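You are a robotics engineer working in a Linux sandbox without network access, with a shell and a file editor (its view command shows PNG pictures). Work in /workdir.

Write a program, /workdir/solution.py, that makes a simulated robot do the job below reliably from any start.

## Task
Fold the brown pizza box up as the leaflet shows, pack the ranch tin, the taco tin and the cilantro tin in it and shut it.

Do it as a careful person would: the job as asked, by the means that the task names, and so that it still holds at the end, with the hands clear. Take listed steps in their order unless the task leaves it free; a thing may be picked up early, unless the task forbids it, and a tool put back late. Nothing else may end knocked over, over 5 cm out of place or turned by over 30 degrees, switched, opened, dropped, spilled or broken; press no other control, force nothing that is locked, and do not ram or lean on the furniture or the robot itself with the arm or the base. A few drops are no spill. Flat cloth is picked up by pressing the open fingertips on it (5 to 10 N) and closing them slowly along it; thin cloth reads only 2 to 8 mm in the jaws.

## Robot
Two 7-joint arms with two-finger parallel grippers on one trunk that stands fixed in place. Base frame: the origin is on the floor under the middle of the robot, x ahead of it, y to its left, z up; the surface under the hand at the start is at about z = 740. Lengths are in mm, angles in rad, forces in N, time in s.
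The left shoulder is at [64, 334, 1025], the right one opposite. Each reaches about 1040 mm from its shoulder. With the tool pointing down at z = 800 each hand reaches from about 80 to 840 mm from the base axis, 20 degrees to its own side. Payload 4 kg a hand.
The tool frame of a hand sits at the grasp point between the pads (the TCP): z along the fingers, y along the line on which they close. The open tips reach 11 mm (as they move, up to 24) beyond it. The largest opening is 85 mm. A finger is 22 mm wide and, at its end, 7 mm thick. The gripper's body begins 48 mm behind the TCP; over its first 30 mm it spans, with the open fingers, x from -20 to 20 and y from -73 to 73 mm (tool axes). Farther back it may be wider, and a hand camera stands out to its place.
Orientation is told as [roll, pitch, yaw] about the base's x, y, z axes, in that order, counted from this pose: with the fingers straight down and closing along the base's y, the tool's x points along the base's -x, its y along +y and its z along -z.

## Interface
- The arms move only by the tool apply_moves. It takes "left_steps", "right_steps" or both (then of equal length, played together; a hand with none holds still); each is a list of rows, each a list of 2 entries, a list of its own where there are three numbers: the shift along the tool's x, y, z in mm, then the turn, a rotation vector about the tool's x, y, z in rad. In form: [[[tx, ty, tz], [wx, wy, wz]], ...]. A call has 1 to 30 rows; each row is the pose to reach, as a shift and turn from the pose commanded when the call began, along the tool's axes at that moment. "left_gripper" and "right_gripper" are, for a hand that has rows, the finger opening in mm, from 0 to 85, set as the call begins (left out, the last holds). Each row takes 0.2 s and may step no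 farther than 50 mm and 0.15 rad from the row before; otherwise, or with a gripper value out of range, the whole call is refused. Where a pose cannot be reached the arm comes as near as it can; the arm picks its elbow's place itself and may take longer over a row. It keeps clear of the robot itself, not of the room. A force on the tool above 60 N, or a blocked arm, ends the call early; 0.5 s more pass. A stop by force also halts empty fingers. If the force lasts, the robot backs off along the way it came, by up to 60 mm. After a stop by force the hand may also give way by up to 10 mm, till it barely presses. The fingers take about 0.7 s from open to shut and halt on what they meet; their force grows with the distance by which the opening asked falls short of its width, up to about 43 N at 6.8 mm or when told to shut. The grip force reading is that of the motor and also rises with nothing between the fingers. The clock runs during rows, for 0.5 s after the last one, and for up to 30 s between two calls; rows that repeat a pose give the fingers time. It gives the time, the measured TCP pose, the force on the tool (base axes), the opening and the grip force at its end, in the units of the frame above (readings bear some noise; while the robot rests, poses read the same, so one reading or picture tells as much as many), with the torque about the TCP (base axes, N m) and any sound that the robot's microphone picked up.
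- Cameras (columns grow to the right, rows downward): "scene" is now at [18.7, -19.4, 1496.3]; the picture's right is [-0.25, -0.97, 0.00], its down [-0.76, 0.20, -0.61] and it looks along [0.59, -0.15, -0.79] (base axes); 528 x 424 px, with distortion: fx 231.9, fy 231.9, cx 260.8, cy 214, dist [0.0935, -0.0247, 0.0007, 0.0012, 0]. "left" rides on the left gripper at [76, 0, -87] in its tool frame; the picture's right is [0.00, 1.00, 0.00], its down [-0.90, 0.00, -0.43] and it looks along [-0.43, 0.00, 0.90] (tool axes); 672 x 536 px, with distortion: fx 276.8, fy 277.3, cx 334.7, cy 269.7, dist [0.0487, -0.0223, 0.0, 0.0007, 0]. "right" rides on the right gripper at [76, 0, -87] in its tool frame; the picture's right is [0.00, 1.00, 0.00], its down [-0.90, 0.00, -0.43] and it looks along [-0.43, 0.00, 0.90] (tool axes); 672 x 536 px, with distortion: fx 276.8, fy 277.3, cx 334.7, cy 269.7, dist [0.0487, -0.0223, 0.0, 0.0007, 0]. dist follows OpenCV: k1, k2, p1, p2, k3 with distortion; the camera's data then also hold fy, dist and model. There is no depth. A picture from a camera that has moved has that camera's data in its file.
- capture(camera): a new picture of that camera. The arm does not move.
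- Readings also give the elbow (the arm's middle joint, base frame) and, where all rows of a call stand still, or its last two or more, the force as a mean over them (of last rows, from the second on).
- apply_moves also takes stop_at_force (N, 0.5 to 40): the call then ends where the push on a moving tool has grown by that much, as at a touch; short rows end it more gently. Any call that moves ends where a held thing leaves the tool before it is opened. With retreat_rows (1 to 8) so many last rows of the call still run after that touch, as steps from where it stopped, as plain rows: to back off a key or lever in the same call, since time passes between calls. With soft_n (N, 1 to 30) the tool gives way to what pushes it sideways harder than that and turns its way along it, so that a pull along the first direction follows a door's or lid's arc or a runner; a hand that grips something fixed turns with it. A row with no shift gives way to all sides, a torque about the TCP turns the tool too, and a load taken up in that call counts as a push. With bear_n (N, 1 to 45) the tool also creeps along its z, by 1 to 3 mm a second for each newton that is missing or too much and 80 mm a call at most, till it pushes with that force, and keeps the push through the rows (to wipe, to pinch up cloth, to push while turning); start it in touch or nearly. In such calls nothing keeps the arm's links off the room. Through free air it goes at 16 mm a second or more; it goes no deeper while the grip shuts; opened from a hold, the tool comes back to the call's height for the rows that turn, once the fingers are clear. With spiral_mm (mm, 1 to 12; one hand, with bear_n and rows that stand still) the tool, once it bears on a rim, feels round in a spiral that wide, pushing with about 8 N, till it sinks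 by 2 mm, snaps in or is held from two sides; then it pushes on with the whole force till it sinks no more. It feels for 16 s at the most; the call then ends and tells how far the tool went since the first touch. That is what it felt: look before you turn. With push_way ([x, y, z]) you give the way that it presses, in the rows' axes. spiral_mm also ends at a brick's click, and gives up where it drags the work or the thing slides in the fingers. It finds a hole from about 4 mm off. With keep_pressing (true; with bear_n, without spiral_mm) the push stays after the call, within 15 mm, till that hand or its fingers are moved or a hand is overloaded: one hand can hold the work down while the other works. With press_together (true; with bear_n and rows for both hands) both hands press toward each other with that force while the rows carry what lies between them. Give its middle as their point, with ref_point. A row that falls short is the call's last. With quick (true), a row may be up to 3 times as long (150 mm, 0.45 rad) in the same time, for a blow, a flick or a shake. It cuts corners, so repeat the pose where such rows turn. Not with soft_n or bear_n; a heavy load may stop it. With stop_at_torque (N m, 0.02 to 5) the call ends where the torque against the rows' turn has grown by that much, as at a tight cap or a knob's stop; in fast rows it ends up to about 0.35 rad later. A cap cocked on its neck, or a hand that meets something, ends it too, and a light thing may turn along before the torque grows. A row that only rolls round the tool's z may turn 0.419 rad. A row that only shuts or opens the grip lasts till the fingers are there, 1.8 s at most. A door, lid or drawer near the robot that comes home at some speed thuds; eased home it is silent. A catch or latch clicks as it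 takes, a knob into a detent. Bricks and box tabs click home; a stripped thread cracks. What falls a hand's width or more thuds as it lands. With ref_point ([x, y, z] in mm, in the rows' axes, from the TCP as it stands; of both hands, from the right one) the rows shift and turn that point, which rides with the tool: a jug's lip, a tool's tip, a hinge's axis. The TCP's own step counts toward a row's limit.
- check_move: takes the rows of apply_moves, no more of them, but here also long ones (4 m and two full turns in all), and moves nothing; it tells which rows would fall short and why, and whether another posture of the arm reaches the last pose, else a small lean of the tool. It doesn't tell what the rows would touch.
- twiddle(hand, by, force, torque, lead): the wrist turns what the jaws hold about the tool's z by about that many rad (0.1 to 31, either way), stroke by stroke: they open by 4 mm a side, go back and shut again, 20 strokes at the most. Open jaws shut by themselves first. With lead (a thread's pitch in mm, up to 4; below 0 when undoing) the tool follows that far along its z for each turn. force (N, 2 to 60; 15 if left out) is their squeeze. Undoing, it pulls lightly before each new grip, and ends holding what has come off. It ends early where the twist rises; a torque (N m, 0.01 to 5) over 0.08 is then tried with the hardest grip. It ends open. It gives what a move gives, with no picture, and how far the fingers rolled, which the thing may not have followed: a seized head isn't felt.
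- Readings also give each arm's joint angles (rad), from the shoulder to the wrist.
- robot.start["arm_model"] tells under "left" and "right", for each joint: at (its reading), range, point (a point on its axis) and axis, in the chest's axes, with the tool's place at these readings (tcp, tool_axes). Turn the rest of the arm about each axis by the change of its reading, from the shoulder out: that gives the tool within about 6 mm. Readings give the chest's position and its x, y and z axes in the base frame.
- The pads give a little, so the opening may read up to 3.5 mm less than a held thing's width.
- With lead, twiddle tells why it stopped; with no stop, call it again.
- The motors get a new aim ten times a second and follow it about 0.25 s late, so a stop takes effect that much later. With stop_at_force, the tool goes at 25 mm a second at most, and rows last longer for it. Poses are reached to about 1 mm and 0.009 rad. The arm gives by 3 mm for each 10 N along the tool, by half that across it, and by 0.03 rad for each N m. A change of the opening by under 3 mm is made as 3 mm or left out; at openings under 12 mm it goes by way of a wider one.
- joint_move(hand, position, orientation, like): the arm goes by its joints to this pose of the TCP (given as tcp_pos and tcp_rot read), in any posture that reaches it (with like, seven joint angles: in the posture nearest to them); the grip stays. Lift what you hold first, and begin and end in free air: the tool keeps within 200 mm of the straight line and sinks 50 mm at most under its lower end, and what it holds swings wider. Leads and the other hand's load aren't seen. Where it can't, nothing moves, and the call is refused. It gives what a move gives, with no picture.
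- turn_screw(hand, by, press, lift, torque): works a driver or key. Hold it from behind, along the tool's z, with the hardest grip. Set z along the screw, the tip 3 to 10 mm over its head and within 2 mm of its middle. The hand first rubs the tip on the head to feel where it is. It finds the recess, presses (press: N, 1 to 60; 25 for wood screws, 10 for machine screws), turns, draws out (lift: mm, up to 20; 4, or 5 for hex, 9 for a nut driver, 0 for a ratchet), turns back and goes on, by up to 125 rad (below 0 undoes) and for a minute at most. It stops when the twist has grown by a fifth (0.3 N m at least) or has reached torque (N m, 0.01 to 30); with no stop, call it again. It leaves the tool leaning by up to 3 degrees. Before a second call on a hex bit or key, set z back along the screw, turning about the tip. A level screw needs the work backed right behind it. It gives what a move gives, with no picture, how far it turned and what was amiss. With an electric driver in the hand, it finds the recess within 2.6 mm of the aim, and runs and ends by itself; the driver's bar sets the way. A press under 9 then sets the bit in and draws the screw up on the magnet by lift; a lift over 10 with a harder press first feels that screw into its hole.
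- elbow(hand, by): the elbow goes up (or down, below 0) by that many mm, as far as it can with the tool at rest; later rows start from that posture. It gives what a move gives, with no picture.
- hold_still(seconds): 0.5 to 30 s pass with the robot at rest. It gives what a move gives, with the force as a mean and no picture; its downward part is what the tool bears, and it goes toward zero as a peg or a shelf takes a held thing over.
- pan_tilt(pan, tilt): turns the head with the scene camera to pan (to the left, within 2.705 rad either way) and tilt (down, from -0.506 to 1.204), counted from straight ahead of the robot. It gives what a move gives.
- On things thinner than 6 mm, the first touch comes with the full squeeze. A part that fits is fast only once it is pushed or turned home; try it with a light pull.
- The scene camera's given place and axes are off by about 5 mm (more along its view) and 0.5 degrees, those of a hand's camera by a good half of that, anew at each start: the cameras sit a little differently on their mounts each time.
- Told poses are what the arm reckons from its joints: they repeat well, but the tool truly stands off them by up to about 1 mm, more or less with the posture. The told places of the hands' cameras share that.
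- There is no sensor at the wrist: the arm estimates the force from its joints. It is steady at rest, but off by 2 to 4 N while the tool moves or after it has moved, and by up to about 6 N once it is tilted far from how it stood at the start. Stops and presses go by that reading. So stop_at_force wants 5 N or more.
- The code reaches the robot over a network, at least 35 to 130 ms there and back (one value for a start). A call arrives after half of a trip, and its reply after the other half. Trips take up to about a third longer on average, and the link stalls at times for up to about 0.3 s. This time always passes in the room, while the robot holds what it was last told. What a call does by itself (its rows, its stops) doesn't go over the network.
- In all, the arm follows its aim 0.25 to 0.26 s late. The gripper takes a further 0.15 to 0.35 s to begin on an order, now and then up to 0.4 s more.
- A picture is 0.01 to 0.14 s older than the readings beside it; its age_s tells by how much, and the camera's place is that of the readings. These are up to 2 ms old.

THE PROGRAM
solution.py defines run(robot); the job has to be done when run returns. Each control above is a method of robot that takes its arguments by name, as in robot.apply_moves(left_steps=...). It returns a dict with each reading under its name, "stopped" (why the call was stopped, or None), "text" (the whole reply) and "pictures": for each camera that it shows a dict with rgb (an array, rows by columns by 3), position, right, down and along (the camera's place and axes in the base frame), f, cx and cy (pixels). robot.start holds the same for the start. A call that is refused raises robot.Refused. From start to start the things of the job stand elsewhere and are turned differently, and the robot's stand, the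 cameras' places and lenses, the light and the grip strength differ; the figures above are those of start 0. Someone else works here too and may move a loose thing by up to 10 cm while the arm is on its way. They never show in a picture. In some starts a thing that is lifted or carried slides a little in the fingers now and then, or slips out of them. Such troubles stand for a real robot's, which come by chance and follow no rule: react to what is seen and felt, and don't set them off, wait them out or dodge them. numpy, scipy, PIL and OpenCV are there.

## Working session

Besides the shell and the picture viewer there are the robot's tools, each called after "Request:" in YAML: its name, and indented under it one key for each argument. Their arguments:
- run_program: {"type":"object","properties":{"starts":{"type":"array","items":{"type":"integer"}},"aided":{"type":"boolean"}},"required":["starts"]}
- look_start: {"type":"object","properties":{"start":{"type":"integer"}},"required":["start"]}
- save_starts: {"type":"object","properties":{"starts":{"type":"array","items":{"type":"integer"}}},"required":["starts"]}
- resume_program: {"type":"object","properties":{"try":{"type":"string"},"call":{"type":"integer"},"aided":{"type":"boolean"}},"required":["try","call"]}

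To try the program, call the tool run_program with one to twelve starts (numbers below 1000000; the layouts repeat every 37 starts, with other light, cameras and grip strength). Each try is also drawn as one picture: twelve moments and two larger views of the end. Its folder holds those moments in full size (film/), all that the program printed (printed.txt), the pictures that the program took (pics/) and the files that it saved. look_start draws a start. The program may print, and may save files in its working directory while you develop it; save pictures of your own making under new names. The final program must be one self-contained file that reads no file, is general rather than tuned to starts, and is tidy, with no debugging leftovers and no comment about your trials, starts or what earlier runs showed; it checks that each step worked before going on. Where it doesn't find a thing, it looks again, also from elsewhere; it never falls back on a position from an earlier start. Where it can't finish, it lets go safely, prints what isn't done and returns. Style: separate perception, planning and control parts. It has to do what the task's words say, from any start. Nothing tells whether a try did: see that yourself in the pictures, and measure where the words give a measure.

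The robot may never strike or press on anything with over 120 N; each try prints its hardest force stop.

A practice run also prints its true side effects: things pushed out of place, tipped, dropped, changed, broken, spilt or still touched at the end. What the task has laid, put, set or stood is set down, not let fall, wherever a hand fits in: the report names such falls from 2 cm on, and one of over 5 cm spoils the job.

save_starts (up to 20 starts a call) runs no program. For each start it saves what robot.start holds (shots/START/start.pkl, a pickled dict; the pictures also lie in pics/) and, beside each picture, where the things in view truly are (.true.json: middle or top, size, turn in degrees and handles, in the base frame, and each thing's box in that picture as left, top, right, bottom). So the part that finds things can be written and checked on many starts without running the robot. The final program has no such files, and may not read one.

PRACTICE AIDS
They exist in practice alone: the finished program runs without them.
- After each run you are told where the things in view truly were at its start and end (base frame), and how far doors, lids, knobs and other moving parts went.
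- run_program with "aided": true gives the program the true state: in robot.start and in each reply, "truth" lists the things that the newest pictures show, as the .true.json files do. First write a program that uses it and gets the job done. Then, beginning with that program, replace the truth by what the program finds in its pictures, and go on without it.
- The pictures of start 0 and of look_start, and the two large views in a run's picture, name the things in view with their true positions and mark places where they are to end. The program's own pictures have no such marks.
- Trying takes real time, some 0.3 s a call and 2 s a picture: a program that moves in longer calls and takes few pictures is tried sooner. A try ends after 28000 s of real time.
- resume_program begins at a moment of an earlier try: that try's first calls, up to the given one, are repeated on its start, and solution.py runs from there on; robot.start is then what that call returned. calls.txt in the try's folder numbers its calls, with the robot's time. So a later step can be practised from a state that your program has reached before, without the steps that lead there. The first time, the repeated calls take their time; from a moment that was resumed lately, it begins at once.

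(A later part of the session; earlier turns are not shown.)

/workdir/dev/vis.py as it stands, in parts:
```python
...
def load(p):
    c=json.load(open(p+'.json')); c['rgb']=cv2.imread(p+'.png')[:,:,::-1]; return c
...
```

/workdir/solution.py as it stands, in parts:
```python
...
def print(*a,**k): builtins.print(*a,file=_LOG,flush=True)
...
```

Request:
run_program:
  starts: [18]
  aided: true

```text
start 18: the program ran to its end; ended at 74 s after 31 calls; force stops 0; side effects: kit box lid is still touched; picture: runs/011_start18/film.png
truly, at the start (base frame, mm): brown pizza box middle [532.0, -86.0, 741.0], turned -1.0 degrees; ranch tin middle [535.0, -361.0, 758.0], turned -102.0 degrees; brown pizza box inside top [532.0, -85.0, 743.0], turned -1.0 degrees; taco tin middle [626.0, -355.0, 758.0], turned -95.0 degrees; cilantro tin middle [714.0, -382.0, 758.0], turned -88.0 degrees; brown pizza box left side middle [416.0, -84.0, 741.0], turned to 0.0 degrees (shut 90.0, open 0.0); brown pizza box left back ear middle [418.0, 26.0, 741.0], turned to 0.0 degrees (shut 90.0, open 0.0); seasoning board middle [626.0, -363.0, 744.0], turned -97.0 degrees; brown pizza box left front ear middle [414.0, -197.0, 741.0], turned to -0.0 degrees (shut 90.0, open 0.0); brown pizza box back wall middle [534.0, 25.0, 741.0], turned to -0.0 degrees (shut 90.0, open 0.0); brown pizza box inner wall middle [529.0, -253.0, 741.0], turned to 0.0 degrees (shut 90.0, open 0.0); brown pizza box left lid wing middle [430.0, 136.0, 741.0], turned to 0.0 degrees (shut 90.0, open 0.0); brown pizza box wall top middle [530.0, -226.0, 741.0], turned to -0.0 degrees (shut 90.0, open 0.0); brown pizza box front wall middle [530.0, -198.0, 741.0], turned to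 -0.0 degrees (shut 90.0, open 0.0); brown pizza box lid middle [536.0, 131.0, 741.0], turned to 0.0 degrees (shut 90.0, open 0.0); brown pizza box right side middle [648.0, -88.0, 741.0], turned to 0.0 degrees (shut 90.0, open 0.0)
truly, at the end (base frame, mm): brown pizza box middle [555.0, -80.0, 742.0], turned 2.0 degrees; ranch tin middle [535.0, -361.0, 758.0], turned -102.0 degrees; brown pizza box inside top [555.0, -78.0, 743.0], turned 2.0 degrees; taco tin middle [626.0, -355.0, 758.0], turned -95.0 degrees; cilantro tin middle [714.0, -382.0, 758.0], turned -88.0 degrees; brown pizza box lid middle [546.0, 137.0, 741.0], turned to 0.0 degrees (shut 90.0, open 0.0); brown pizza box lid flap middle [542.0, 238.0, 741.0], turned to 0.1 degrees (shut 90.0, open 0.0); brown pizza box right lid wing middle [652.0, 145.0, 741.0], turned to 0.0 degrees (shut 90.0, open 0.0); brown pizza box left lid wing middle [440.0, 136.0, 741.0], turned to 0.1 degrees (shut 90.0, open 0.0); brown pizza box back wall middle [550.0, 31.0, 741.0], turned to -0.0 degrees (shut 90.0, open 0.0); brown pizza box left front ear middle [444.0, -197.0, 742.0], turned to 0.4 degrees (shut 90.0, open 0.0); brown pizza box right back ear middle [651.0, 35.0, 764.0], turned to -0.2 degrees (shut 90.0, open 0.0); brown pizza box left back ear middle [435.0, 26.0, 742.0], turned to 0.9 degrees (shut 90.0, open 0.0); brown pizza box inner wall middle [562.0, -247.0, 742.0], turned to -0.0 degrees (shut 90.0, open 0.0); brown pizza box wall top middle [561.0, -219.0, 742.0], turned to -0.1 degrees (shut 90.0, open 0.0); brown pizza box front wall middle [559.0, -191.0, 742.0], turned to 0.3 degrees (shut 90.0, open 0.0)
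truly, parts that move: brown pizza box left side turns from 90 (shut) to 0 (open) degrees: 0 at the start, 0 to 0.1 on the way, 0.1 at the end; brown pizza box left back ear turns from 90 (shut) to 0 (open) degrees: 0 at the start, 0 to 1 on the way, 0.9 at the end; brown pizza box left front ear turns from 90 (shut) to 0 (open) degrees: -0 at the start, -0 to 0.4 on the way, 0.4 at the end; brown pizza box back wall turns from 90 (shut) to 0 (open) degrees: -0 at the start, -0 to 0.2 on the way, -0 at the end; brown pizza box inner wall turns from 90 (shut) to 0 (open) degrees: 0 at the start, 0 to 0 on the way, -0 at the end; brown pizza box left lid wing turns from 90 (shut) to 0 (open) degrees: 0 at the start, 0 to 0.1 on the way, 0.1 at the end; brown pizza box wall top turns from 90 (shut) to 0 (open) degrees: -0 at the start, -0.1 to -0 on the way, -0.1 at the end; brown pizza box front wall turns from 90 (shut) to 0 (open) degrees: -0 at the start, -0 to 1.1 on the way, 0.3 at the end
```

```bash
cd /workdir; ./L | cut -c1-150
```

```text
/workdir/runs/011_start18
 left t 13.4 p [533.2 -23.5 881.1] err [0. 0. 0.] F [-1.9 -0.4 -1.4] gap 85.1 q [ 0.38  0.74 -0.26  1.38 -0.06  0.91 -2.08]
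 right t 17.1 p [ 660.6 -154.4  893.2] err [0. 0. 0.] F [ 0.8 -1.7  1.1] gap 85.1 q [ 0.04  0.86 -0.27  1.09 -0.06  1.15 -1.77]
hold l t=21.5 tip [ 1.9 28.9  0.3] F [-10.    9.7  39.7] g 56.3 box 532,-86,741 y-1 t0  
  see right box 532,-86,741 y-1 t0 
touch r t=27.4 tip [154.5   9.6  -0.1] F [-0.4 -0.   3.4] g 0.0 box 532,-87,741 y-1 t0  
edge r t=30.0 tip [145.5   9.3   1.9] F [10.   1.3  1.1] g 0.0 box 532,-87,741 y-1 t0 Rs=2 
 load r t=32.2 tip [144.4   9.    4.3] F [17.3  2.4  1.4] g 0.0 box 532,-87,741 y-1 t0 Rs=5 
 lifted r t=34.9 tip [126.5   8.5  36.9] F [8.9 0.2 9.2] g 0.0 box 532,-87,741 y-1 t0 Rs=50 
 let go r t=36.9 tip [154.1   9.4   1.4] F [-1.  -0.5  2.6] g 0.0 box 532,-87,741 y-1 t0 Rs=21 
over r t=41.2 tip [ 71.8 -31.1  29.5] F [ 4.1 -2.7  3.9] g 0.0 box 532,-87,741 y-1 t0 Rs=133 
off r t=43.6 tip [135.2 -30.5  84.7] F [-1.1 -1.4  2.2] g 0.0 box 532,-87,741 y-1 t0 Rs=69 
 right t 43.6 p [ 666.6 -116.5  850.7] err [ 0.  -0.6 -0.3] F [-1.1 -1.4  2.2] gap 0.0 q [ 0.12  0.93 -0.21  1.09 -0.1   1.06 -1.79]
  see right box 532,-88,741 y-1 t0 Rs=69
touch r t=49.7 tip [-153.2   10.9    0.1] F [ 1.5 -0.3  2. ] g 0.0 box 533,-88,741 y-1 t0 Rs=69 
edge r t=51.3 tip [-145.2   10.4   -0. ] F [-5.   0.   2.5] g 0.0 box 533,-88,741 y-1 t0 Rs=69 
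 load r t=52.5 tip [-139.4    9.3   -0.1] F [-8.5 -2.   4.1] g 0.0 box 538,-89,741 y-1 t0 Rs=68 Lbe=1 fw=1 
 load r t=53.8 tip [-135.5    9.2   -0. ] F [-14.3  -2.7   4.8] g 0.0 box 542,-90,741 y-1 t0 Rs=68 Lbe=1 fw=1 
 load r t=54.6 tip [-129.8    9.6    0.1] F [-10.1  -1.2   4.7] g 0.0 box 548,-87,741 y0 t0 Rs=68 Lbe=1 
 load r t=55.8 tip [-123.2   10.2    0.1] F [-10.7  -1.1   4.6] g 0.0 box 555,-83,741 y2 t0 Rs=68 Lbe=1 
 lifted r t=58.8 tip [-98.7  10.2  33.9] F [ 0.5 -1.1  2. ] g 0.0 box 558,-82,741 y2 t0 Rs=68 Lbe=1 
 let go r t=60.6 tip [-155.4    9.6    2.1] F [1.9 0.6 1.8] g 0.0 box 557,-81,741 y2 t0 Rs=68 Lbe=1 
over r t=64.4 tip [-70.  -29.9  26.5] F [-1.5 -1.6  2. ] g 0.0 box 558,-81,741 y2 t0 Rs=68 Lbe=1 
off r t=66.2 tip [-135.9  -29.7   84.5] F [ 0.4 -1.9  1.7] g 0.0 box 558,-81,741 y2 t0 Rs=68 Lbe=1 
 right t 66.2 p [ 422.5 -112.1  850.5] err [-1.   0.2 -0.5] F [ 0.5 -1.9  1.7] gap 0.0 q [ 0.11  0.52 -0.34  1.98 -0.15  0.58 -1.81]
STOP stopped in row 3 (left hand): the held thing left the tool; the commanded pose is now the measured one
hold l t=73.6 tip [  0.7 239.6   1.9] F [-3.8  2.9 14.8] g 85.8 box 555,-80,742 y2 t0 Lbe=1 
 left t 73.6 p [545.8 151.5 755.4] err [0. 0. 0.] F [-3.9  2.7 14.8] gap 85.8 q [ 0.05  0.85 -0.24  1.69 -0.14  0.56 -1.7 ]
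  see scene box 555,-80,742 y2 t0 Lbe=1
```

```bash
cd /workdir && ls && cat mk L && cat dev/lib0.py dev/lib1.py
```

```text
L
__pycache__
dev
mk
pics
runs
shots
solution.py
start0
v
#!/bin/bash
cd /workdir; cat dev/lib0.py dev/lib1.py dev/kin.py dev/lib2.py > solution.py; cat >> solution.py; python3 -m py_compile solution.py; date
#!/bin/bash
d=$(ls -d /workdir/runs/* | tail -${1:-1} | head -1); echo $d; cat $d/log.txt 2>/dev/null || cat $d/*/log.txt
import numpy as np, cv2, pickle
from scipy.spatial.transform import Rotation as Rot
R_DOWN = np.diag([-1.0, 1.0, -1.0])
def rpy2R(r): return Rot.from_euler('xyz', r).as_matrix() @ R_DOWN
def R2rpy(R): return Rot.from_matrix(R @ R_DOWN).as_euler('xyz')
def rot(axis, a):
    axis=np.asarray(axis,float); return Rot.from_rotvec(axis/np.linalg.norm(axis)*a).as_matrix()
D=np.pi/180
class Arms:
    def __init__(s, robot):
        s.r=robot; s.last=robot.start; s.cmd={}
        for h in ('left','right'): s.sync(h)
        s.K={h:Kin(robot.start,h) for h in ('left','right')} if 'arm_model' in robot.start else None
    def meas(s,h): return np.array(s.last[h+'_tcp_pos'],float), rpy2R(s.last[h+'_tcp_rot'])
    def sync(s,h): s.cmd[h]=s.meas(h)
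    def force(s,h): return np.array(s.last[h+'_ft_force'])
    def interp(s,h,targets,step=40,astep=0.12):
        p0,R0=s.cmd[h]; out=[]
        for p,R in targets:
            p=np.asarray(p,float)
            w=Rot.from_matrix(R0.T@R).as_rotvec()
            n=max(1,int(np.ceil(max(np.linalg.norm(p-p0)/step,np.linalg.norm(w)/astep)-1e-6)))
            for i in range(1,n+1): out.append((p0+(p-p0)*i/n,R0@Rot.from_rotvec(w*i/n).as_matrix()))
            p0,R0=p,R
        return out
    def rows(s,h,poses):
        p0,R0=s.cmd[h]
        return [[(R0.T@(p-p0)).tolist(),Rot.from_matrix(R0.T@R).as_rotvec().tolist()] for p,R in poses]
    def play(s,paths,grip=None,**kw):
        n=max(len(v) for v in paths.values())
        paths={h:v+[v[-1]]*(n-len(v)) for h,v in paths.items()}
        for i in range(0,n,30):
            a=dict(kw)
            for h,v in paths.items():
                a[h+'_steps']=s.rows(h,v[i:i+30])
                if grip and h in grip and i==0: a[h+'_gripper']=grip[h]
            s.last=s.r.apply_moves(**a)
            if s.last['stopped'] or 'bear_n' in kw or 'soft_n' in kw:
                for h in paths: s.sync(h)
                if s.last['stopped']:
                    (print('STOP',s.last['stopped'][:150]) if 'as was asked' not in s.last['stopped'] else 0); return s.last
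            else:
                for h,v in paths.items(): s.cmd[h]=v[i:i+30][-1]
        return s.last
    def go(s,h,*targets,grip=None,step=40,astep=0.12,**kw):
        return s.play({h:s.interp(h,targets,step,astep)},None if grip is None else {h:grip},**kw)
    def show(s,h,tag=''):
        p,R=s.meas(h)
        print(tag,h,'t',s.last['time_s'],'p',p.round(1),'err',(p-s.cmd[h][0]).round(1),'F',s.force(h),'gap',s.last[h+'_finger_gap'],'q',np.round(s.last[h+'_joint angles'],2))
KEYS=['left side','right side','left front ear','right front ear','left back ear','right back ear','front wall','wall top','inner wall','back wall','lid','left lid wing','right lid wing','lid flap']
SH=['Ls','Rs','Lfe','Rfe','Lbe','Rbe','fw','top','in','bw','lid','Lw','Rw','flap']
def tru(r):
    t=r.get('truth') or []
    if isinstance(t,dict): t=t['things']
    return {x['name'].replace('brown pizza box','').strip():x for x in t}
def state(r):
    t=tru(r); b=t.get('')
    return (f"box {b['centre'][0]:.0f},{b['centre'][1]:.0f},{b['centre'][2]:.0f} y{b['yaw']:.0f} t{b['tilt']} " if b else '')+' '.join(f"{s}={t[k]['now']:.0f}" for k,s in zip(KEYS,SH) if k in t and abs(t[k]['now'])>0.6)
class Frame:
    def __init__(s,x,y,yaw,z=740.): s.o=np.array([x,y,z],float); s.R=rot([0,0,1],yaw); s.yaw=yaw
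    def tip(s,p,R=R_DOWN,reach=24.,off=(0,0)):
        Rw=s.R@R
        return s.o+s.R@np.array(p,float)-Rw@np.array([off[0],off[1],reach]),Rw
    def loc(s,p): return s.R.T@(np.array(p)-s.o)
def ori(yaw=0,rx=0,ry=0): return rot([1,0,0],rx*D)@rot([0,1,0],ry*D)@rot([0,0,1],yaw*D)@R_DOWN
np.set_printoptions(suppress=True)
def log(A,h,B,tag='',reach=24.):
    p,R=A.meas(h)
    print(f"{tag} {h[0]} t={A.last['time_s']} tip",B.loc(p+R[:,2]*reach).round(1),'F',(B.R.T@A.force(h)).round(1),'g',A.last[h+'_finger_gap'],state(A.last), A.last.get('sound',''))
import builtins
_LOG=open('log.txt','w')
def print(*a,**k): builtins.print(*a,file=_LOG,flush=True)
POSES={'0': [545.2479, -118.9836, 0.4969], '1': [616.9289, -48.1376, -0.1507], '2': [632.0236, 13.9527, 0.0428], '3': [610.9322, -45.1337, -0.4359], '4': [602.495, -27.8604, -0.2936], '5': [653.2977, -82.4352, 0.0039], '6': [507.3603, 13.0991, -0.2595], '7': [628.2948, -58.7632, -0.251], '8': [417.0144, -13.8239, 0.3988], '9': [454.8909, 29.3203, 0.4013], '10': [648.7962, -64.3003, 0.2721], '11': [576.5643, 15.8366, 0.1287], '12': [658.043, -64.6829, 0.1295], '13': [582.6558, -157.8798, 0.3967], '14': [574.2442, -42.5317, -0.4617], '15': [604.256, -15.0187, 0.1658], '16': [627.7315, -27.67, 0.4203], '17': [616.6254, -34.7856, -0.1315], '18': [532.1639, -86.4995, -0.0172], '19': [649.6055, 46.4504, 0.4006], '20': [602.9756, -50.2245, 0.0914], '21': [568.076, 33.1638, 0.5915], '22': [635.1797, 2.9211, 0.1209], '23': [461.7388, 31.2958, -0.2228], '24': [517.0144, 31.5915, -0.0377], '25': [502.4844, -14.1615, 0.3231], '26': [566.9898, -22.8612, -0.1375], '27': [568.9448, -5.6574, 0.047], '28': [552.83, -44.7203, -0.0642], '29': [653.3535, -34.1371, -0.1351], '30': [537.6004, -70.2496, 0.5528], '31': [509.5637, 8.1143, 0.0352], '32':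 [640.1975, -77.384, -0.054], '33': [547.6, -44.5729, -0.0264], '34': [618.4123, 6.208, 0.1597], '35': [564.2623, -59.1906, -0.3556], '36': [653.1543, 14.9439, 0.0136]}
def true_frame(r):
    b=tru(r)['']
    for p in POSES.values():
        if abs(p[0]-b['centre'][0])<1.1 and abs(p[1]-b['centre'][1])<1.1 and abs(p[2]/D-b['yaw'])<1: return Frame(*p)
    return Frame(b['centre'][0],b['centre'][1],b['yaw']*D)
def jmove(A,h,pose,like):
    A.last=A.r.joint_move(hand=h,position=list(map(float,pose[0])),orientation=R2rpy(pose[1]).tolist(),like=like); A.sync(h)
def press(A,h,B,p,R,reach,n,grip=None):
    p=np.array(p,float)
    A.go(h,B.tip(p+[0,0,8],R,reach),grip=grip)
    A.go(h,B.tip(p+[0,0,-6],R,reach),stop_at_force=8,step=3)
    way=(A.cmd[h][1].T@[0,0,-1.]).tolist()
    A.go(h,*[A.cmd[h]]*5,bear_n=n,keep_pressing=True,push_way=way); log(A,h,B,'press',reach)
```

```bash
cd /workdir && cat dev/kin.py dev/lib2.py dev/vis.py; ls runs runs/011_start18 start0 start0/pics
```

```text
class Kin:
    def __init__(s,start,h):
        m=start['arm_model'][h]; s.at=np.array(m['at']); s.ax=np.array(m['axis']); s.ax/=np.linalg.norm(s.ax,axis=1)[:,None]
        o=np.array(start['chest position']); s.pt=np.array(m['point'])+o; s.tcp=np.array(m['tcp'])+o
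        u,_,v=np.linalg.svd(np.array(m['tool_axes']).T); s.R=u@v; s.rng=np.array(m['range'])
    def fk(s,q):
        R=np.eye(3); t=np.zeros(3); pts=[];axs=[]
        for a,p,d in zip(s.ax,s.pt,np.asarray(q)-s.at):
            pts.append(R@p+t); axs.append(R@a); Q=Rot.from_rotvec(a*d).as_matrix()
            t=t+R@(p-Q@p); R=R@Q
        return R@s.tcp+t,R@s.R,np.array(pts),np.array(axs)
    def ik(s,pose,q3=-0.3):
        p,R=pose; free=[0,1,3,4,5,6]
        q=np.array([0.4,0.7,q3,1.3,0,1.1,0.])
        _,R0,_,ax=s.fk(q); q[6]=Rot.from_matrix(R@R0.T).as_rotvec()@ax[6]
        for i in range(60):
            p0,R0,pt,ax=s.fk(q)
            e=np.r_[(p-p0)/300,Rot.from_matrix(R@R0.T).as_rotvec()]
            if np.linalg.norm(e)<1e-4: break
            J=np.vstack([np.cross(ax,p0-pt).T/300,ax.T])[:,free]
            dq=J.T@np.linalg.solve(J@J.T+1e-3*np.eye(6),e); q[free]+=dq*min(1,0.4/np.abs(dq).max())
        q[6]=(q[6]+np.pi)%(2*np.pi)-np.pi
        return q,np.linalg.norm(e)
PIV={'left side':(-91.4,0),'right side':(91.4,0),'front wall':(0,-86.6),'back wall':(0,86.6)}
def refit(A,B=None):
    t=tru(A.last); b=t['']
    a=[(0,0),(0,1.8)]; w=[b['centre'][:2],t['inside']['top'][:2] if 'inside' in t else b['centre'][:2]]
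    for k,v in PIV.items():
        if k in t: a.append(v); w.append(t[k]['pivot'][:2])
    a=np.array(a,float); w=np.array(w,float); a0=a-a.mean(0); w0=w-w.mean(0)
    y=np.arctan2((a0[:,0]*w0[:,1]-a0[:,1]*w0[:,0]).sum(),(a0*w0).sum()) if len(a)>3 else b['yaw']*D
    o=w.mean(0)-rot([0,0,1],y)[:2,:2]@a.mean(0)
    return Frame(o[0],o[1],y)

def reach_of(g): return 11+np.sqrt(57.5**2-(g/2-5.6)**2)-44.1
CORNER=(11,0)
def tipof(A,h,B,reach=24,off=CORNER):
    p,R=A.meas(h); return B.loc(p+R@[off[0],off[1],reach])
def lg(A,h,B,tag,reach=24,off=CORNER):
    print(f"{tag} {h[0]} t={A.last['time_s']} tip",tipof(A,h,B,reach,off).round(1),'F',(B.R.T@A.force(h)).round(1),'g',A.last[h+'_finger_gap'],state(A.last),' '.join(l for l in A.last['text'].split('\n') if 'sound' in l or 'heard' in l or 'click' in l or 'short' in l)[:200])
def see(A,cam):
    A.last=dict(A.last,truth=A.r.capture(camera=cam)['truth']); print('  see',cam,state(A.last))
def posture(A,h,pose,q3=-0.3):
    q,e=A.K[h].ik(pose,q3); jmove(A,h,pose,q.tolist()); A.show(h)
def hold(A,h,B,p,R,n,grip=50,off=CORNER,high=75):
    p=np.array([p[0],p[1],3.]); reach=reach_of(grip)
    A.go(h,B.tip(p+[0,0,high],R,reach,off),B.tip(p+[0,0,1.0],R,reach,off),grip=grip,step=30)
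    way=(A.cmd[h][1].T@[0,0,-1.]).tolist()
    A.go(h,*[A.cmd[h]]*6,bear_n=n,keep_pressing=True,push_way=way); lg(A,h,B,'hold',reach,off)
def unhold(A,h,up=80):
    A.sync(h); p,R=A.cmd[h]
    A.go(h,(p+[0,0,12],R),(p+[0,0,up],R))
def lift_edge(A,h,B,hinge,d,L,R,half,N,th1=46,off=CORNER,back=20):
    d=np.array([d[0],d[1],0.]); H=np.array([hinge[0],hinge[1],0.]); up=np.array([0,0,1.])
    T=lambda p:B.tip(p,R,24,off)
    s=H-d*(L+half+6)
    A.go(h,T(s+up*75),T(s+up*3),grip=0,step=30)
    A.go(h,T(s-up*4),stop_at_force=5,step=2); lg(A,h,B,'touch',24,off)
    z=tipof(A,h,B,24,off)[2]
    A.go(h,T(H-d*(L+half-N*0.5)+up*(z+0.2)),step=3); lg(A,h,B,'edge',24,off)
    dw=B.R@d
    for i in range(4):
        f=-A.force(h)@dw
        if f>N-2: break
        p,Rc=A.cmd[h]; A.go(h,(p+dw*np.clip((N-f)*0.9,0,9),Rc),step=3); lg(A,h,B,' load',24,off)
    p,Rc=A.cmd[h]; a0=np.arcsin(np.clip((tipof(A,h,B,24,off)[2]-z)/L,0,0.5))
    arc=lambda a:(p+dw*L*(np.cos(a0)-np.cos(a))+up*L*(np.sin(a)-np.sin(a0))+(dw*np.cos(a)-up*np.sin(a))*np.interp(a,[a0,15*D,46*D],[0,2,2]),Rc)
    A.go(h,*[arc(a) for a in np.linspace(a0,th1*D,9)[1:]]); lg(A,h,B,' lifted',24,off)
    A.go(h,arc(th1*D*0.75),arc(th1*D*0.5),T(s+up*L*np.sin(th1*D*0.5)),T(s+up*(z+2))); lg(A,h,B,' let go',24,off)
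def side_path(th):
    a=th*D
    if th<=90: return -49.6*np.cos(a)-1.5*np.sin(a), 1.5+49.6*np.sin(a)-15
    r=np.interp(th,[90,135],[35,38])
    return -r*np.cos(a)-1.5*np.sin(a),1.5+r*np.sin(a)-1.5*np.cos(a)
def fold_side(A,B,sx,y,y2,R,half):
    lift_edge(A,'right',B,(sx*91.4,y),(-sx,0),49.6,R,half,17)
    B=refit(A)
    P=lambda t,pre:B.tip([sx*(91.4-side_path(t)[0]+half-pre),y2,max(2,side_path(t)[1])],R,24,CORNER)
    A.go('right',P(18,-5),P(18,0),P(18,4),*[P(t,4) for t in (25,35,45,55,65,78,90,102,114,126)],P(134,2),P(138,2)); lg(A,'right',B,'over')
    A.go('right',*[P(t,0) for t in (120,100,80,60)],B.tip([sx*135,y2,85],R,24,CORNER)); lg(A,'right',B,'off')
    return B
RL=ori(270,-15); RR=ori(90,15)
import cv2,numpy as np,json
def load(p):
    c=json.load(open(p+'.json')); c['rgb']=cv2.imread(p+'.png')[:,:,::-1]; return c
def project(c,P):
    P=np.asarray(P,float); d=P-np.array(c['position'])
    X=d@np.array(c['right']);Y=d@np.array(c['down']);Z=d@np.array(c['along'])
    x=X/Z;y=Y/Z;k1,k2,p1,p2,k3=c['dist'];r2=x*x+y*y
    f=1+k1*r2+k2*r2*r2+k3*r2**3
    xd=x*f+2*p1*x*y+p2*(r2+2*x*x); yd=y*f+p1*(r2+2*y*y)+2*p2*x*y
    u=c['f']*xd+c['cx'];v=c['fy']*yd+c['cy']
    bad=(Z<=1)|(r2>3.0)
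    return np.stack([np.where(bad,-1e4,u),np.where(bad,-1e4,v)],-1)
def ortho(c,o,yaw,xr,yr,z,res):
    # image: columns = local y (left to right increasing), rows = local x increasing down
    xs=np.arange(xr[0],xr[1],res);ys=np.arange(yr[0],yr[1],res)
    Y,X=np.meshgrid(ys,xs); cs,sn=np.cos(yaw),np.sin(yaw)
    P=np.stack([o[0]+cs*X-sn*Y,o[1]+sn*X+cs*Y,np.full_like(X,z)],-1)
    uv=project(c,P).astype(np.float32)
    return cv2.remap(np.ascontiguousarray(c['rgb']),uv[...,0],uv[...,1],cv2.INTER_CUBIC)
runs:
003_start0
004_start18
005_start18
006_start18
007_start18
008_start18
009_start18
010_start18
011_start18

runs/011_start18:
calls.txt
film
film.png
log.txt
pics
printed.txt
solution.py

start0:
pics

start0/pics:
000_left.json
000_left.png
000_right.json
000_right.png
000_scene.json
000_scene.png
```

View /workdir/start0/pics/000_left.png

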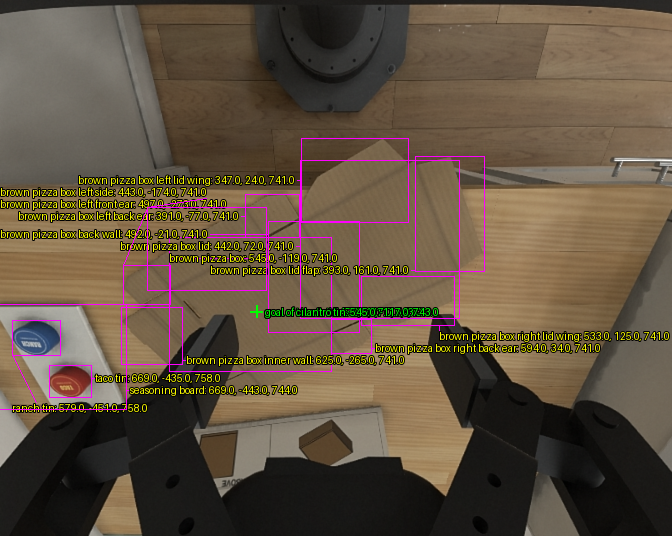

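View /workdir/runs/011_start18/film.png

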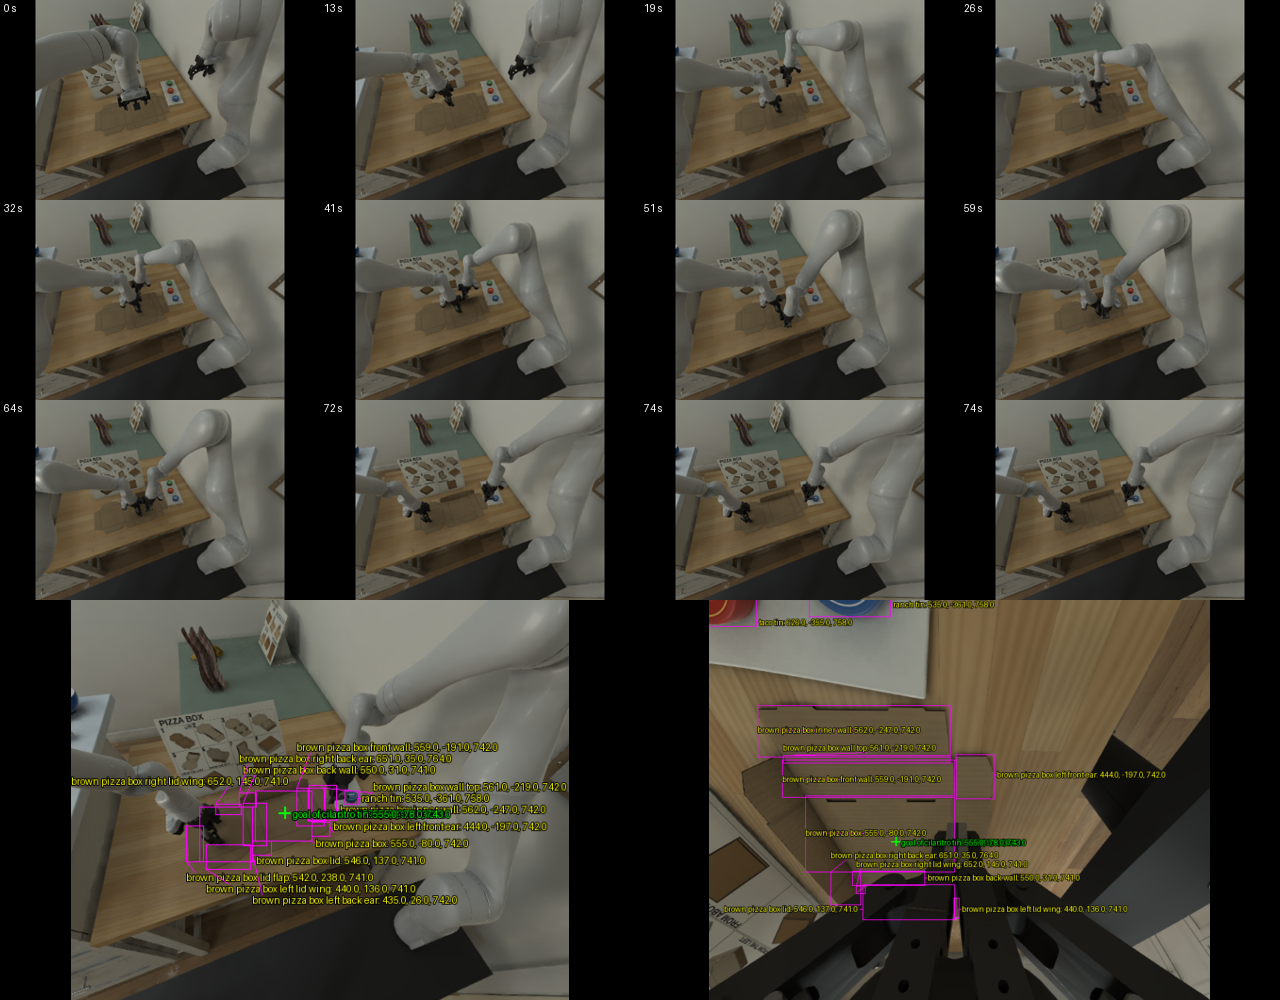

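```bash
cd /workdir && sed -n '/^def run/,$p' runs/011_start18/solution.py; cat runs/011_start18/log.txt; cat runs/011_start18/printed.txt | head -30; ls v | head -80; python3 -c "
import json
t=json.load(open('shots/18/pics/000_scene.true.json')) if __import__('os').path.exists('shots/18/pics/000_scene.true.json') else None
print(json.dumps(t)[:5000])"; ls shots/18 shots/18/pics
```

```text
def run(robot):
    A=Arms(robot)
    B=true_frame(robot.start)
    posture(A,'left',B.tip([0,60,130],RL,11))
    posture(A,'right',B.tip([130,-60,130],RR))
    hold(A,'left',B,(0,30),RL,42)
    see(A,'right')
    B=fold_side(A,refit(A),1,10,-30,RR,7); A.show('right')
    A.go('right',B.tip([100,-90,100],RR),B.tip([-155,-90,100],RR))
    see(A,'right')
    B=fold_side(A,refit(A),-1,10,-30,RR,7); A.show('right')
    A.go('right',B.tip([-100,-150,120],RR))
    unhold(A,'left')
    B=refit(A)
    hold(A,'left',B,(0,240),RL,15,85); A.show('left')
    see(A,'scene')
 left t 13.4 p [533.2 -23.5 881.1] err [0. 0. 0.] F [-1.9 -0.4 -1.4] gap 85.1 q [ 0.38  0.74 -0.26  1.38 -0.06  0.91 -2.08]
 right t 17.1 p [ 660.6 -154.4  893.2] err [0. 0. 0.] F [ 0.8 -1.7  1.1] gap 85.1 q [ 0.04  0.86 -0.27  1.09 -0.06  1.15 -1.77]
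hold l t=21.5 tip [ 1.9 28.9  0.3] F [-10.    9.7  39.7] g 56.3 box 532,-86,741 y-1 t0  
  see right box 532,-86,741 y-1 t0 
touch r t=27.4 tip [154.5   9.6  -0.1] F [-0.4 -0.   3.4] g 0.0 box 532,-87,741 y-1 t0  
edge r t=30.0 tip [145.5   9.3   1.9] F [10.   1.3  1.1] g 0.0 box 532,-87,741 y-1 t0 Rs=2 
 load r t=32.2 tip [144.4   9.    4.3] F [17.3  2.4  1.4] g 0.0 box 532,-87,741 y-1 t0 Rs=5 
 lifted r t=34.9 tip [126.5   8.5  36.9] F [8.9 0.2 9.2] g 0.0 box 532,-87,741 y-1 t0 Rs=50 
 let go r t=36.9 tip [154.1   9.4   1.4] F [-1.  -0.5  2.6] g 0.0 box 532,-87,741 y-1 t0 Rs=21 
over r t=41.2 tip [ 71.8 -31.1  29.5] F [ 4.1 -2.7  3.9] g 0.0 box 532,-87,741 y-1 t0 Rs=133 
off r t=43.6 tip [135.2 -30.5  84.7] F [-1.1 -1.4  2.2] g 0.0 box 532,-87,741 y-1 t0 Rs=69 
 right t 43.6 p [ 666.6 -116.5  850.7] err [ 0.  -0.6 -0.3] F [-1.1 -1.4  2.2] gap 0.0 q [ 0.12  0.93 -0.21  1.09 -0.1   1.06 -1.79]
  see right box 532,-88,741 y-1 t0 Rs=69
touch r t=49.7 tip [-153.2   10.9    0.1] F [ 1.5 -0.3  2. ] g 0.0 box 533,-88,741 y-1 t0 Rs=69 
edge r t=51.3 tip [-145.2   10.4   -0. ] F [-5.   0.   2.5] g 0.0 box 533,-88,741 y-1 t0 Rs=69 
 load r t=52.5 tip [-139.4    9.3   -0.1] F [-8.5 -2.   4.1] g 0.0 box 538,-89,741 y-1 t0 Rs=68 Lbe=1 fw=1 
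 load r t=53.8 tip [-135.5    9.2   -0. ] F [-14.3  -2.7   4.8] g 0.0 box 542,-90,741 y-1 t0 Rs=68 Lbe=1 fw=1 
 load r t=54.6 tip [-129.8    9.6    0.1] F [-10.1  -1.2   4.7] g 0.0 box 548,-87,741 y0 t0 Rs=68 Lbe=1 
 load r t=55.8 tip [-123.2   10.2    0.1] F [-10.7  -1.1   4.6] g 0.0 box 555,-83,741 y2 t0 Rs=68 Lbe=1 
 lifted r t=58.8 tip [-98.7  10.2  33.9] F [ 0.5 -1.1  2. ] g 0.0 box 558,-82,741 y2 t0 Rs=68 Lbe=1 
 let go r t=60.6 tip [-155.4    9.6    2.1] F [1.9 0.6 1.8] g 0.0 box 557,-81,741 y2 t0 Rs=68 Lbe=1 
over r t=64.4 tip [-70.  -29.9  26.5] F [-1.5 -1.6  2. ] g 0.0 box 558,-81,741 y2 t0 Rs=68 Lbe=1 
off r t=66.2 tip [-135.9  -29.7   84.5] F [ 0.4 -1.9  1.7] g 0.0 box 558,-81,741 y2 t0 Rs=68 Lbe=1 
 right t 66.2 p [ 422.5 -112.1  850.5] err [-1.   0.2 -0.5] F [ 0.5 -1.9  1.7] gap 0.0 q [ 0.11  0.52 -0.34  1.98 -0.15  0.58 -1.81]
STOP stopped in row 3 (left hand): the held thing left the tool; the commanded pose is now the measured one
hold l t=73.6 tip [  0.7 239.6   1.9] F [-3.8  2.9 14.8] g 85.8 box 555,-80,742 y2 t0 Lbe=1 
 left t 73.6 p [545.8 151.5 755.4] err [0. 0. 0.] F [-3.9  2.7 14.8] gap 85.8 q [ 0.05  0.85 -0.24  1.69 -0.14  0.56 -1.7 ]
  see scene box 555,-80,742 y2 t0 Lbe=1
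a.png
b.png
m0.png
m1.png
m2.png
m3.png
o012.png
o014.png
{"time_s": 0.0, "things": [{"name": "brown pizza box", "centre": [532.0, -86.0, 741.0], "size": [183.0, 173.0, 3.0], "yaw": -1.0, "tilt": 0, "foot_top_z": [740.0, 743.0], "box": [199, 208, 258, 260]}, {"name": "ranch tin", "centre": [535.0, -361.0, 758.0], "size": [52.0, 52.0, 20.0], "yaw": -102.0, "tilt": 0, "foot_top_z": [748.0, 768.0], "box": [290, 202, 304, 216]}, {"name": "brown pizza box inside", "top": [532.0, -85.0, 743.0], "size": [156.0, 136.0], "yaw": -1.0}, {"name": "taco tin", "centre": [626.0, -355.0, 758.0], "size": [52.0, 52.0, 20.0], "yaw": -95.0, "tilt": 0, "foot_top_z": [748.0, 768.0], "box": [279, 186, 293, 198]}, {"name": "cilantro tin", "centre": [714.0, -382.0, 758.0], "size": [52.0, 52.0, 20.0], "yaw": -88.0, "tilt": 0, "foot_top_z": [748.0, 768.0], "box": [278, 170, 290, 182]}, {"name": "brown pizza box left side", "centre": [416.0, -84.0, 741.0], "moves": "turns", "axis": [0.02, 1.0, 0.0], "pivot": [441.0, -85.0, 741.0], "now": 0.0, "shut_open": [90.0, 0.0], "box": [209, 246, 262, 273]}, {"name": "brown pizza box left back ear", "centre": [418.0, 26.0, 741.0], "handles": [[428.0, 47.0, 741.0]], "moves": "turns", "axis": [1.0, -0.02, 0.0], "pivot": [417.0, -1.0, 741.0], "now": 0.0, "shut_open": [90.0, 0.0], "box": [193, 260, 212, 275]}, {"name": "seasoning board", "centre": [626.0, -363.0, 744.0], "size": [130.0, 280.0, 8.0], "yaw": -97.0, "tilt": 0, "foot_top_z": [740.0, 748.0], "box": [265, 169, 315, 225]}, {"name": "brown pizza box left front ear", "centre": [414.0, -197.0, 741.0], "handles": [[424.0, -220.0, 741.0]], "moves": "turns", "axis": [-1.0, 0.02, 0.0], "pivot": [414.0, -168.0, 741.0], "now": -0.0, "shut_open": [90.0, 0.0], "box": [258, 242, 277, 258]}, {"name": "brown pizza box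 back wall", "centre": [534.0, 25.0, 741.0], "moves": "turns", "axis": [1.0, -0.02, 0.0], "pivot": [534.0, 0.0, 741.0], "now": -0.0, "shut_open": [90.0, 0.0], "box": [187, 219, 209, 264]}, {"name": "brown pizza box inner wall", "centre": [529.0, -253.0, 741.0], "handles": [[529.0, -269.0, 741.0]], "moves": "turns", "axis": [-1.0, 0.02, 0.0], "pivot": [530.0, -229.0, 741.0], "now": 0.0, "shut_open": [90.0, 0.0], "box": [258, 202, 285, 240]}, {"name": "brown pizza box left lid wing", "centre": [430.0, 136.0, 741.0], "handles": [[416.0, 147.0, 741.0]], "moves": "turns", "axis": [0.02, 1.0, 0.0], "pivot": [449.0, 132.0, 741.0], "now": 0.0, "shut_open": [90.0, 0.0], "box": [143, 263, 191, 288]}, {"name": "brown pizza box wall top", "centre": [530.0, -226.0, 741.0], "moves": "turns", "axis": [-1.0, 0.02, 0.0], "pivot": [530.0, -222.0, 741.0], "now": -0.0, "shut_open": [90.0, 0.0], "box": [256, 204, 272, 241]}, {"name": "brown pizza box front wall", "centre": [530.0, -198.0, 741.0], "moves": "turns", "axis": [-1.0, 0.02, 0.0], "pivot": [531.0, -173.0, 741.0], "now": -0.0, "shut_open": [90.0, 0.0], "box": [244, 204, 272, 246]}, {"name": "brown pizza box lid", "centre": [536.0, 131.0, 741.0], "moves": "turns", "axis": [1.0, -0.02, 0.0], "pivot": [534.0, 49.0, 741.0], "now": 0.0, "shut_open": [90.0, 0.0], "box": [138, 224, 194, 278]}, {"name": "brown pizza box right side", "centre": [648.0, -88.0, 741.0], "moves": "turns", "axis": [-0.02, -1.0, 0.0], "pivot": [624.0, -88.0, 741.0], "now": 0.0, "shut_open": [90.0, 0.0], "box": [201, 201, 236, 217]}]}
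shots/18:
pics
start.pkl

shots/18/pics:
000_left.json
000_left.png
000_left.true.json
000_right.json
000_right.png
000_right.true.json
000_scene.json
000_scene.png
000_scene.true.json
```

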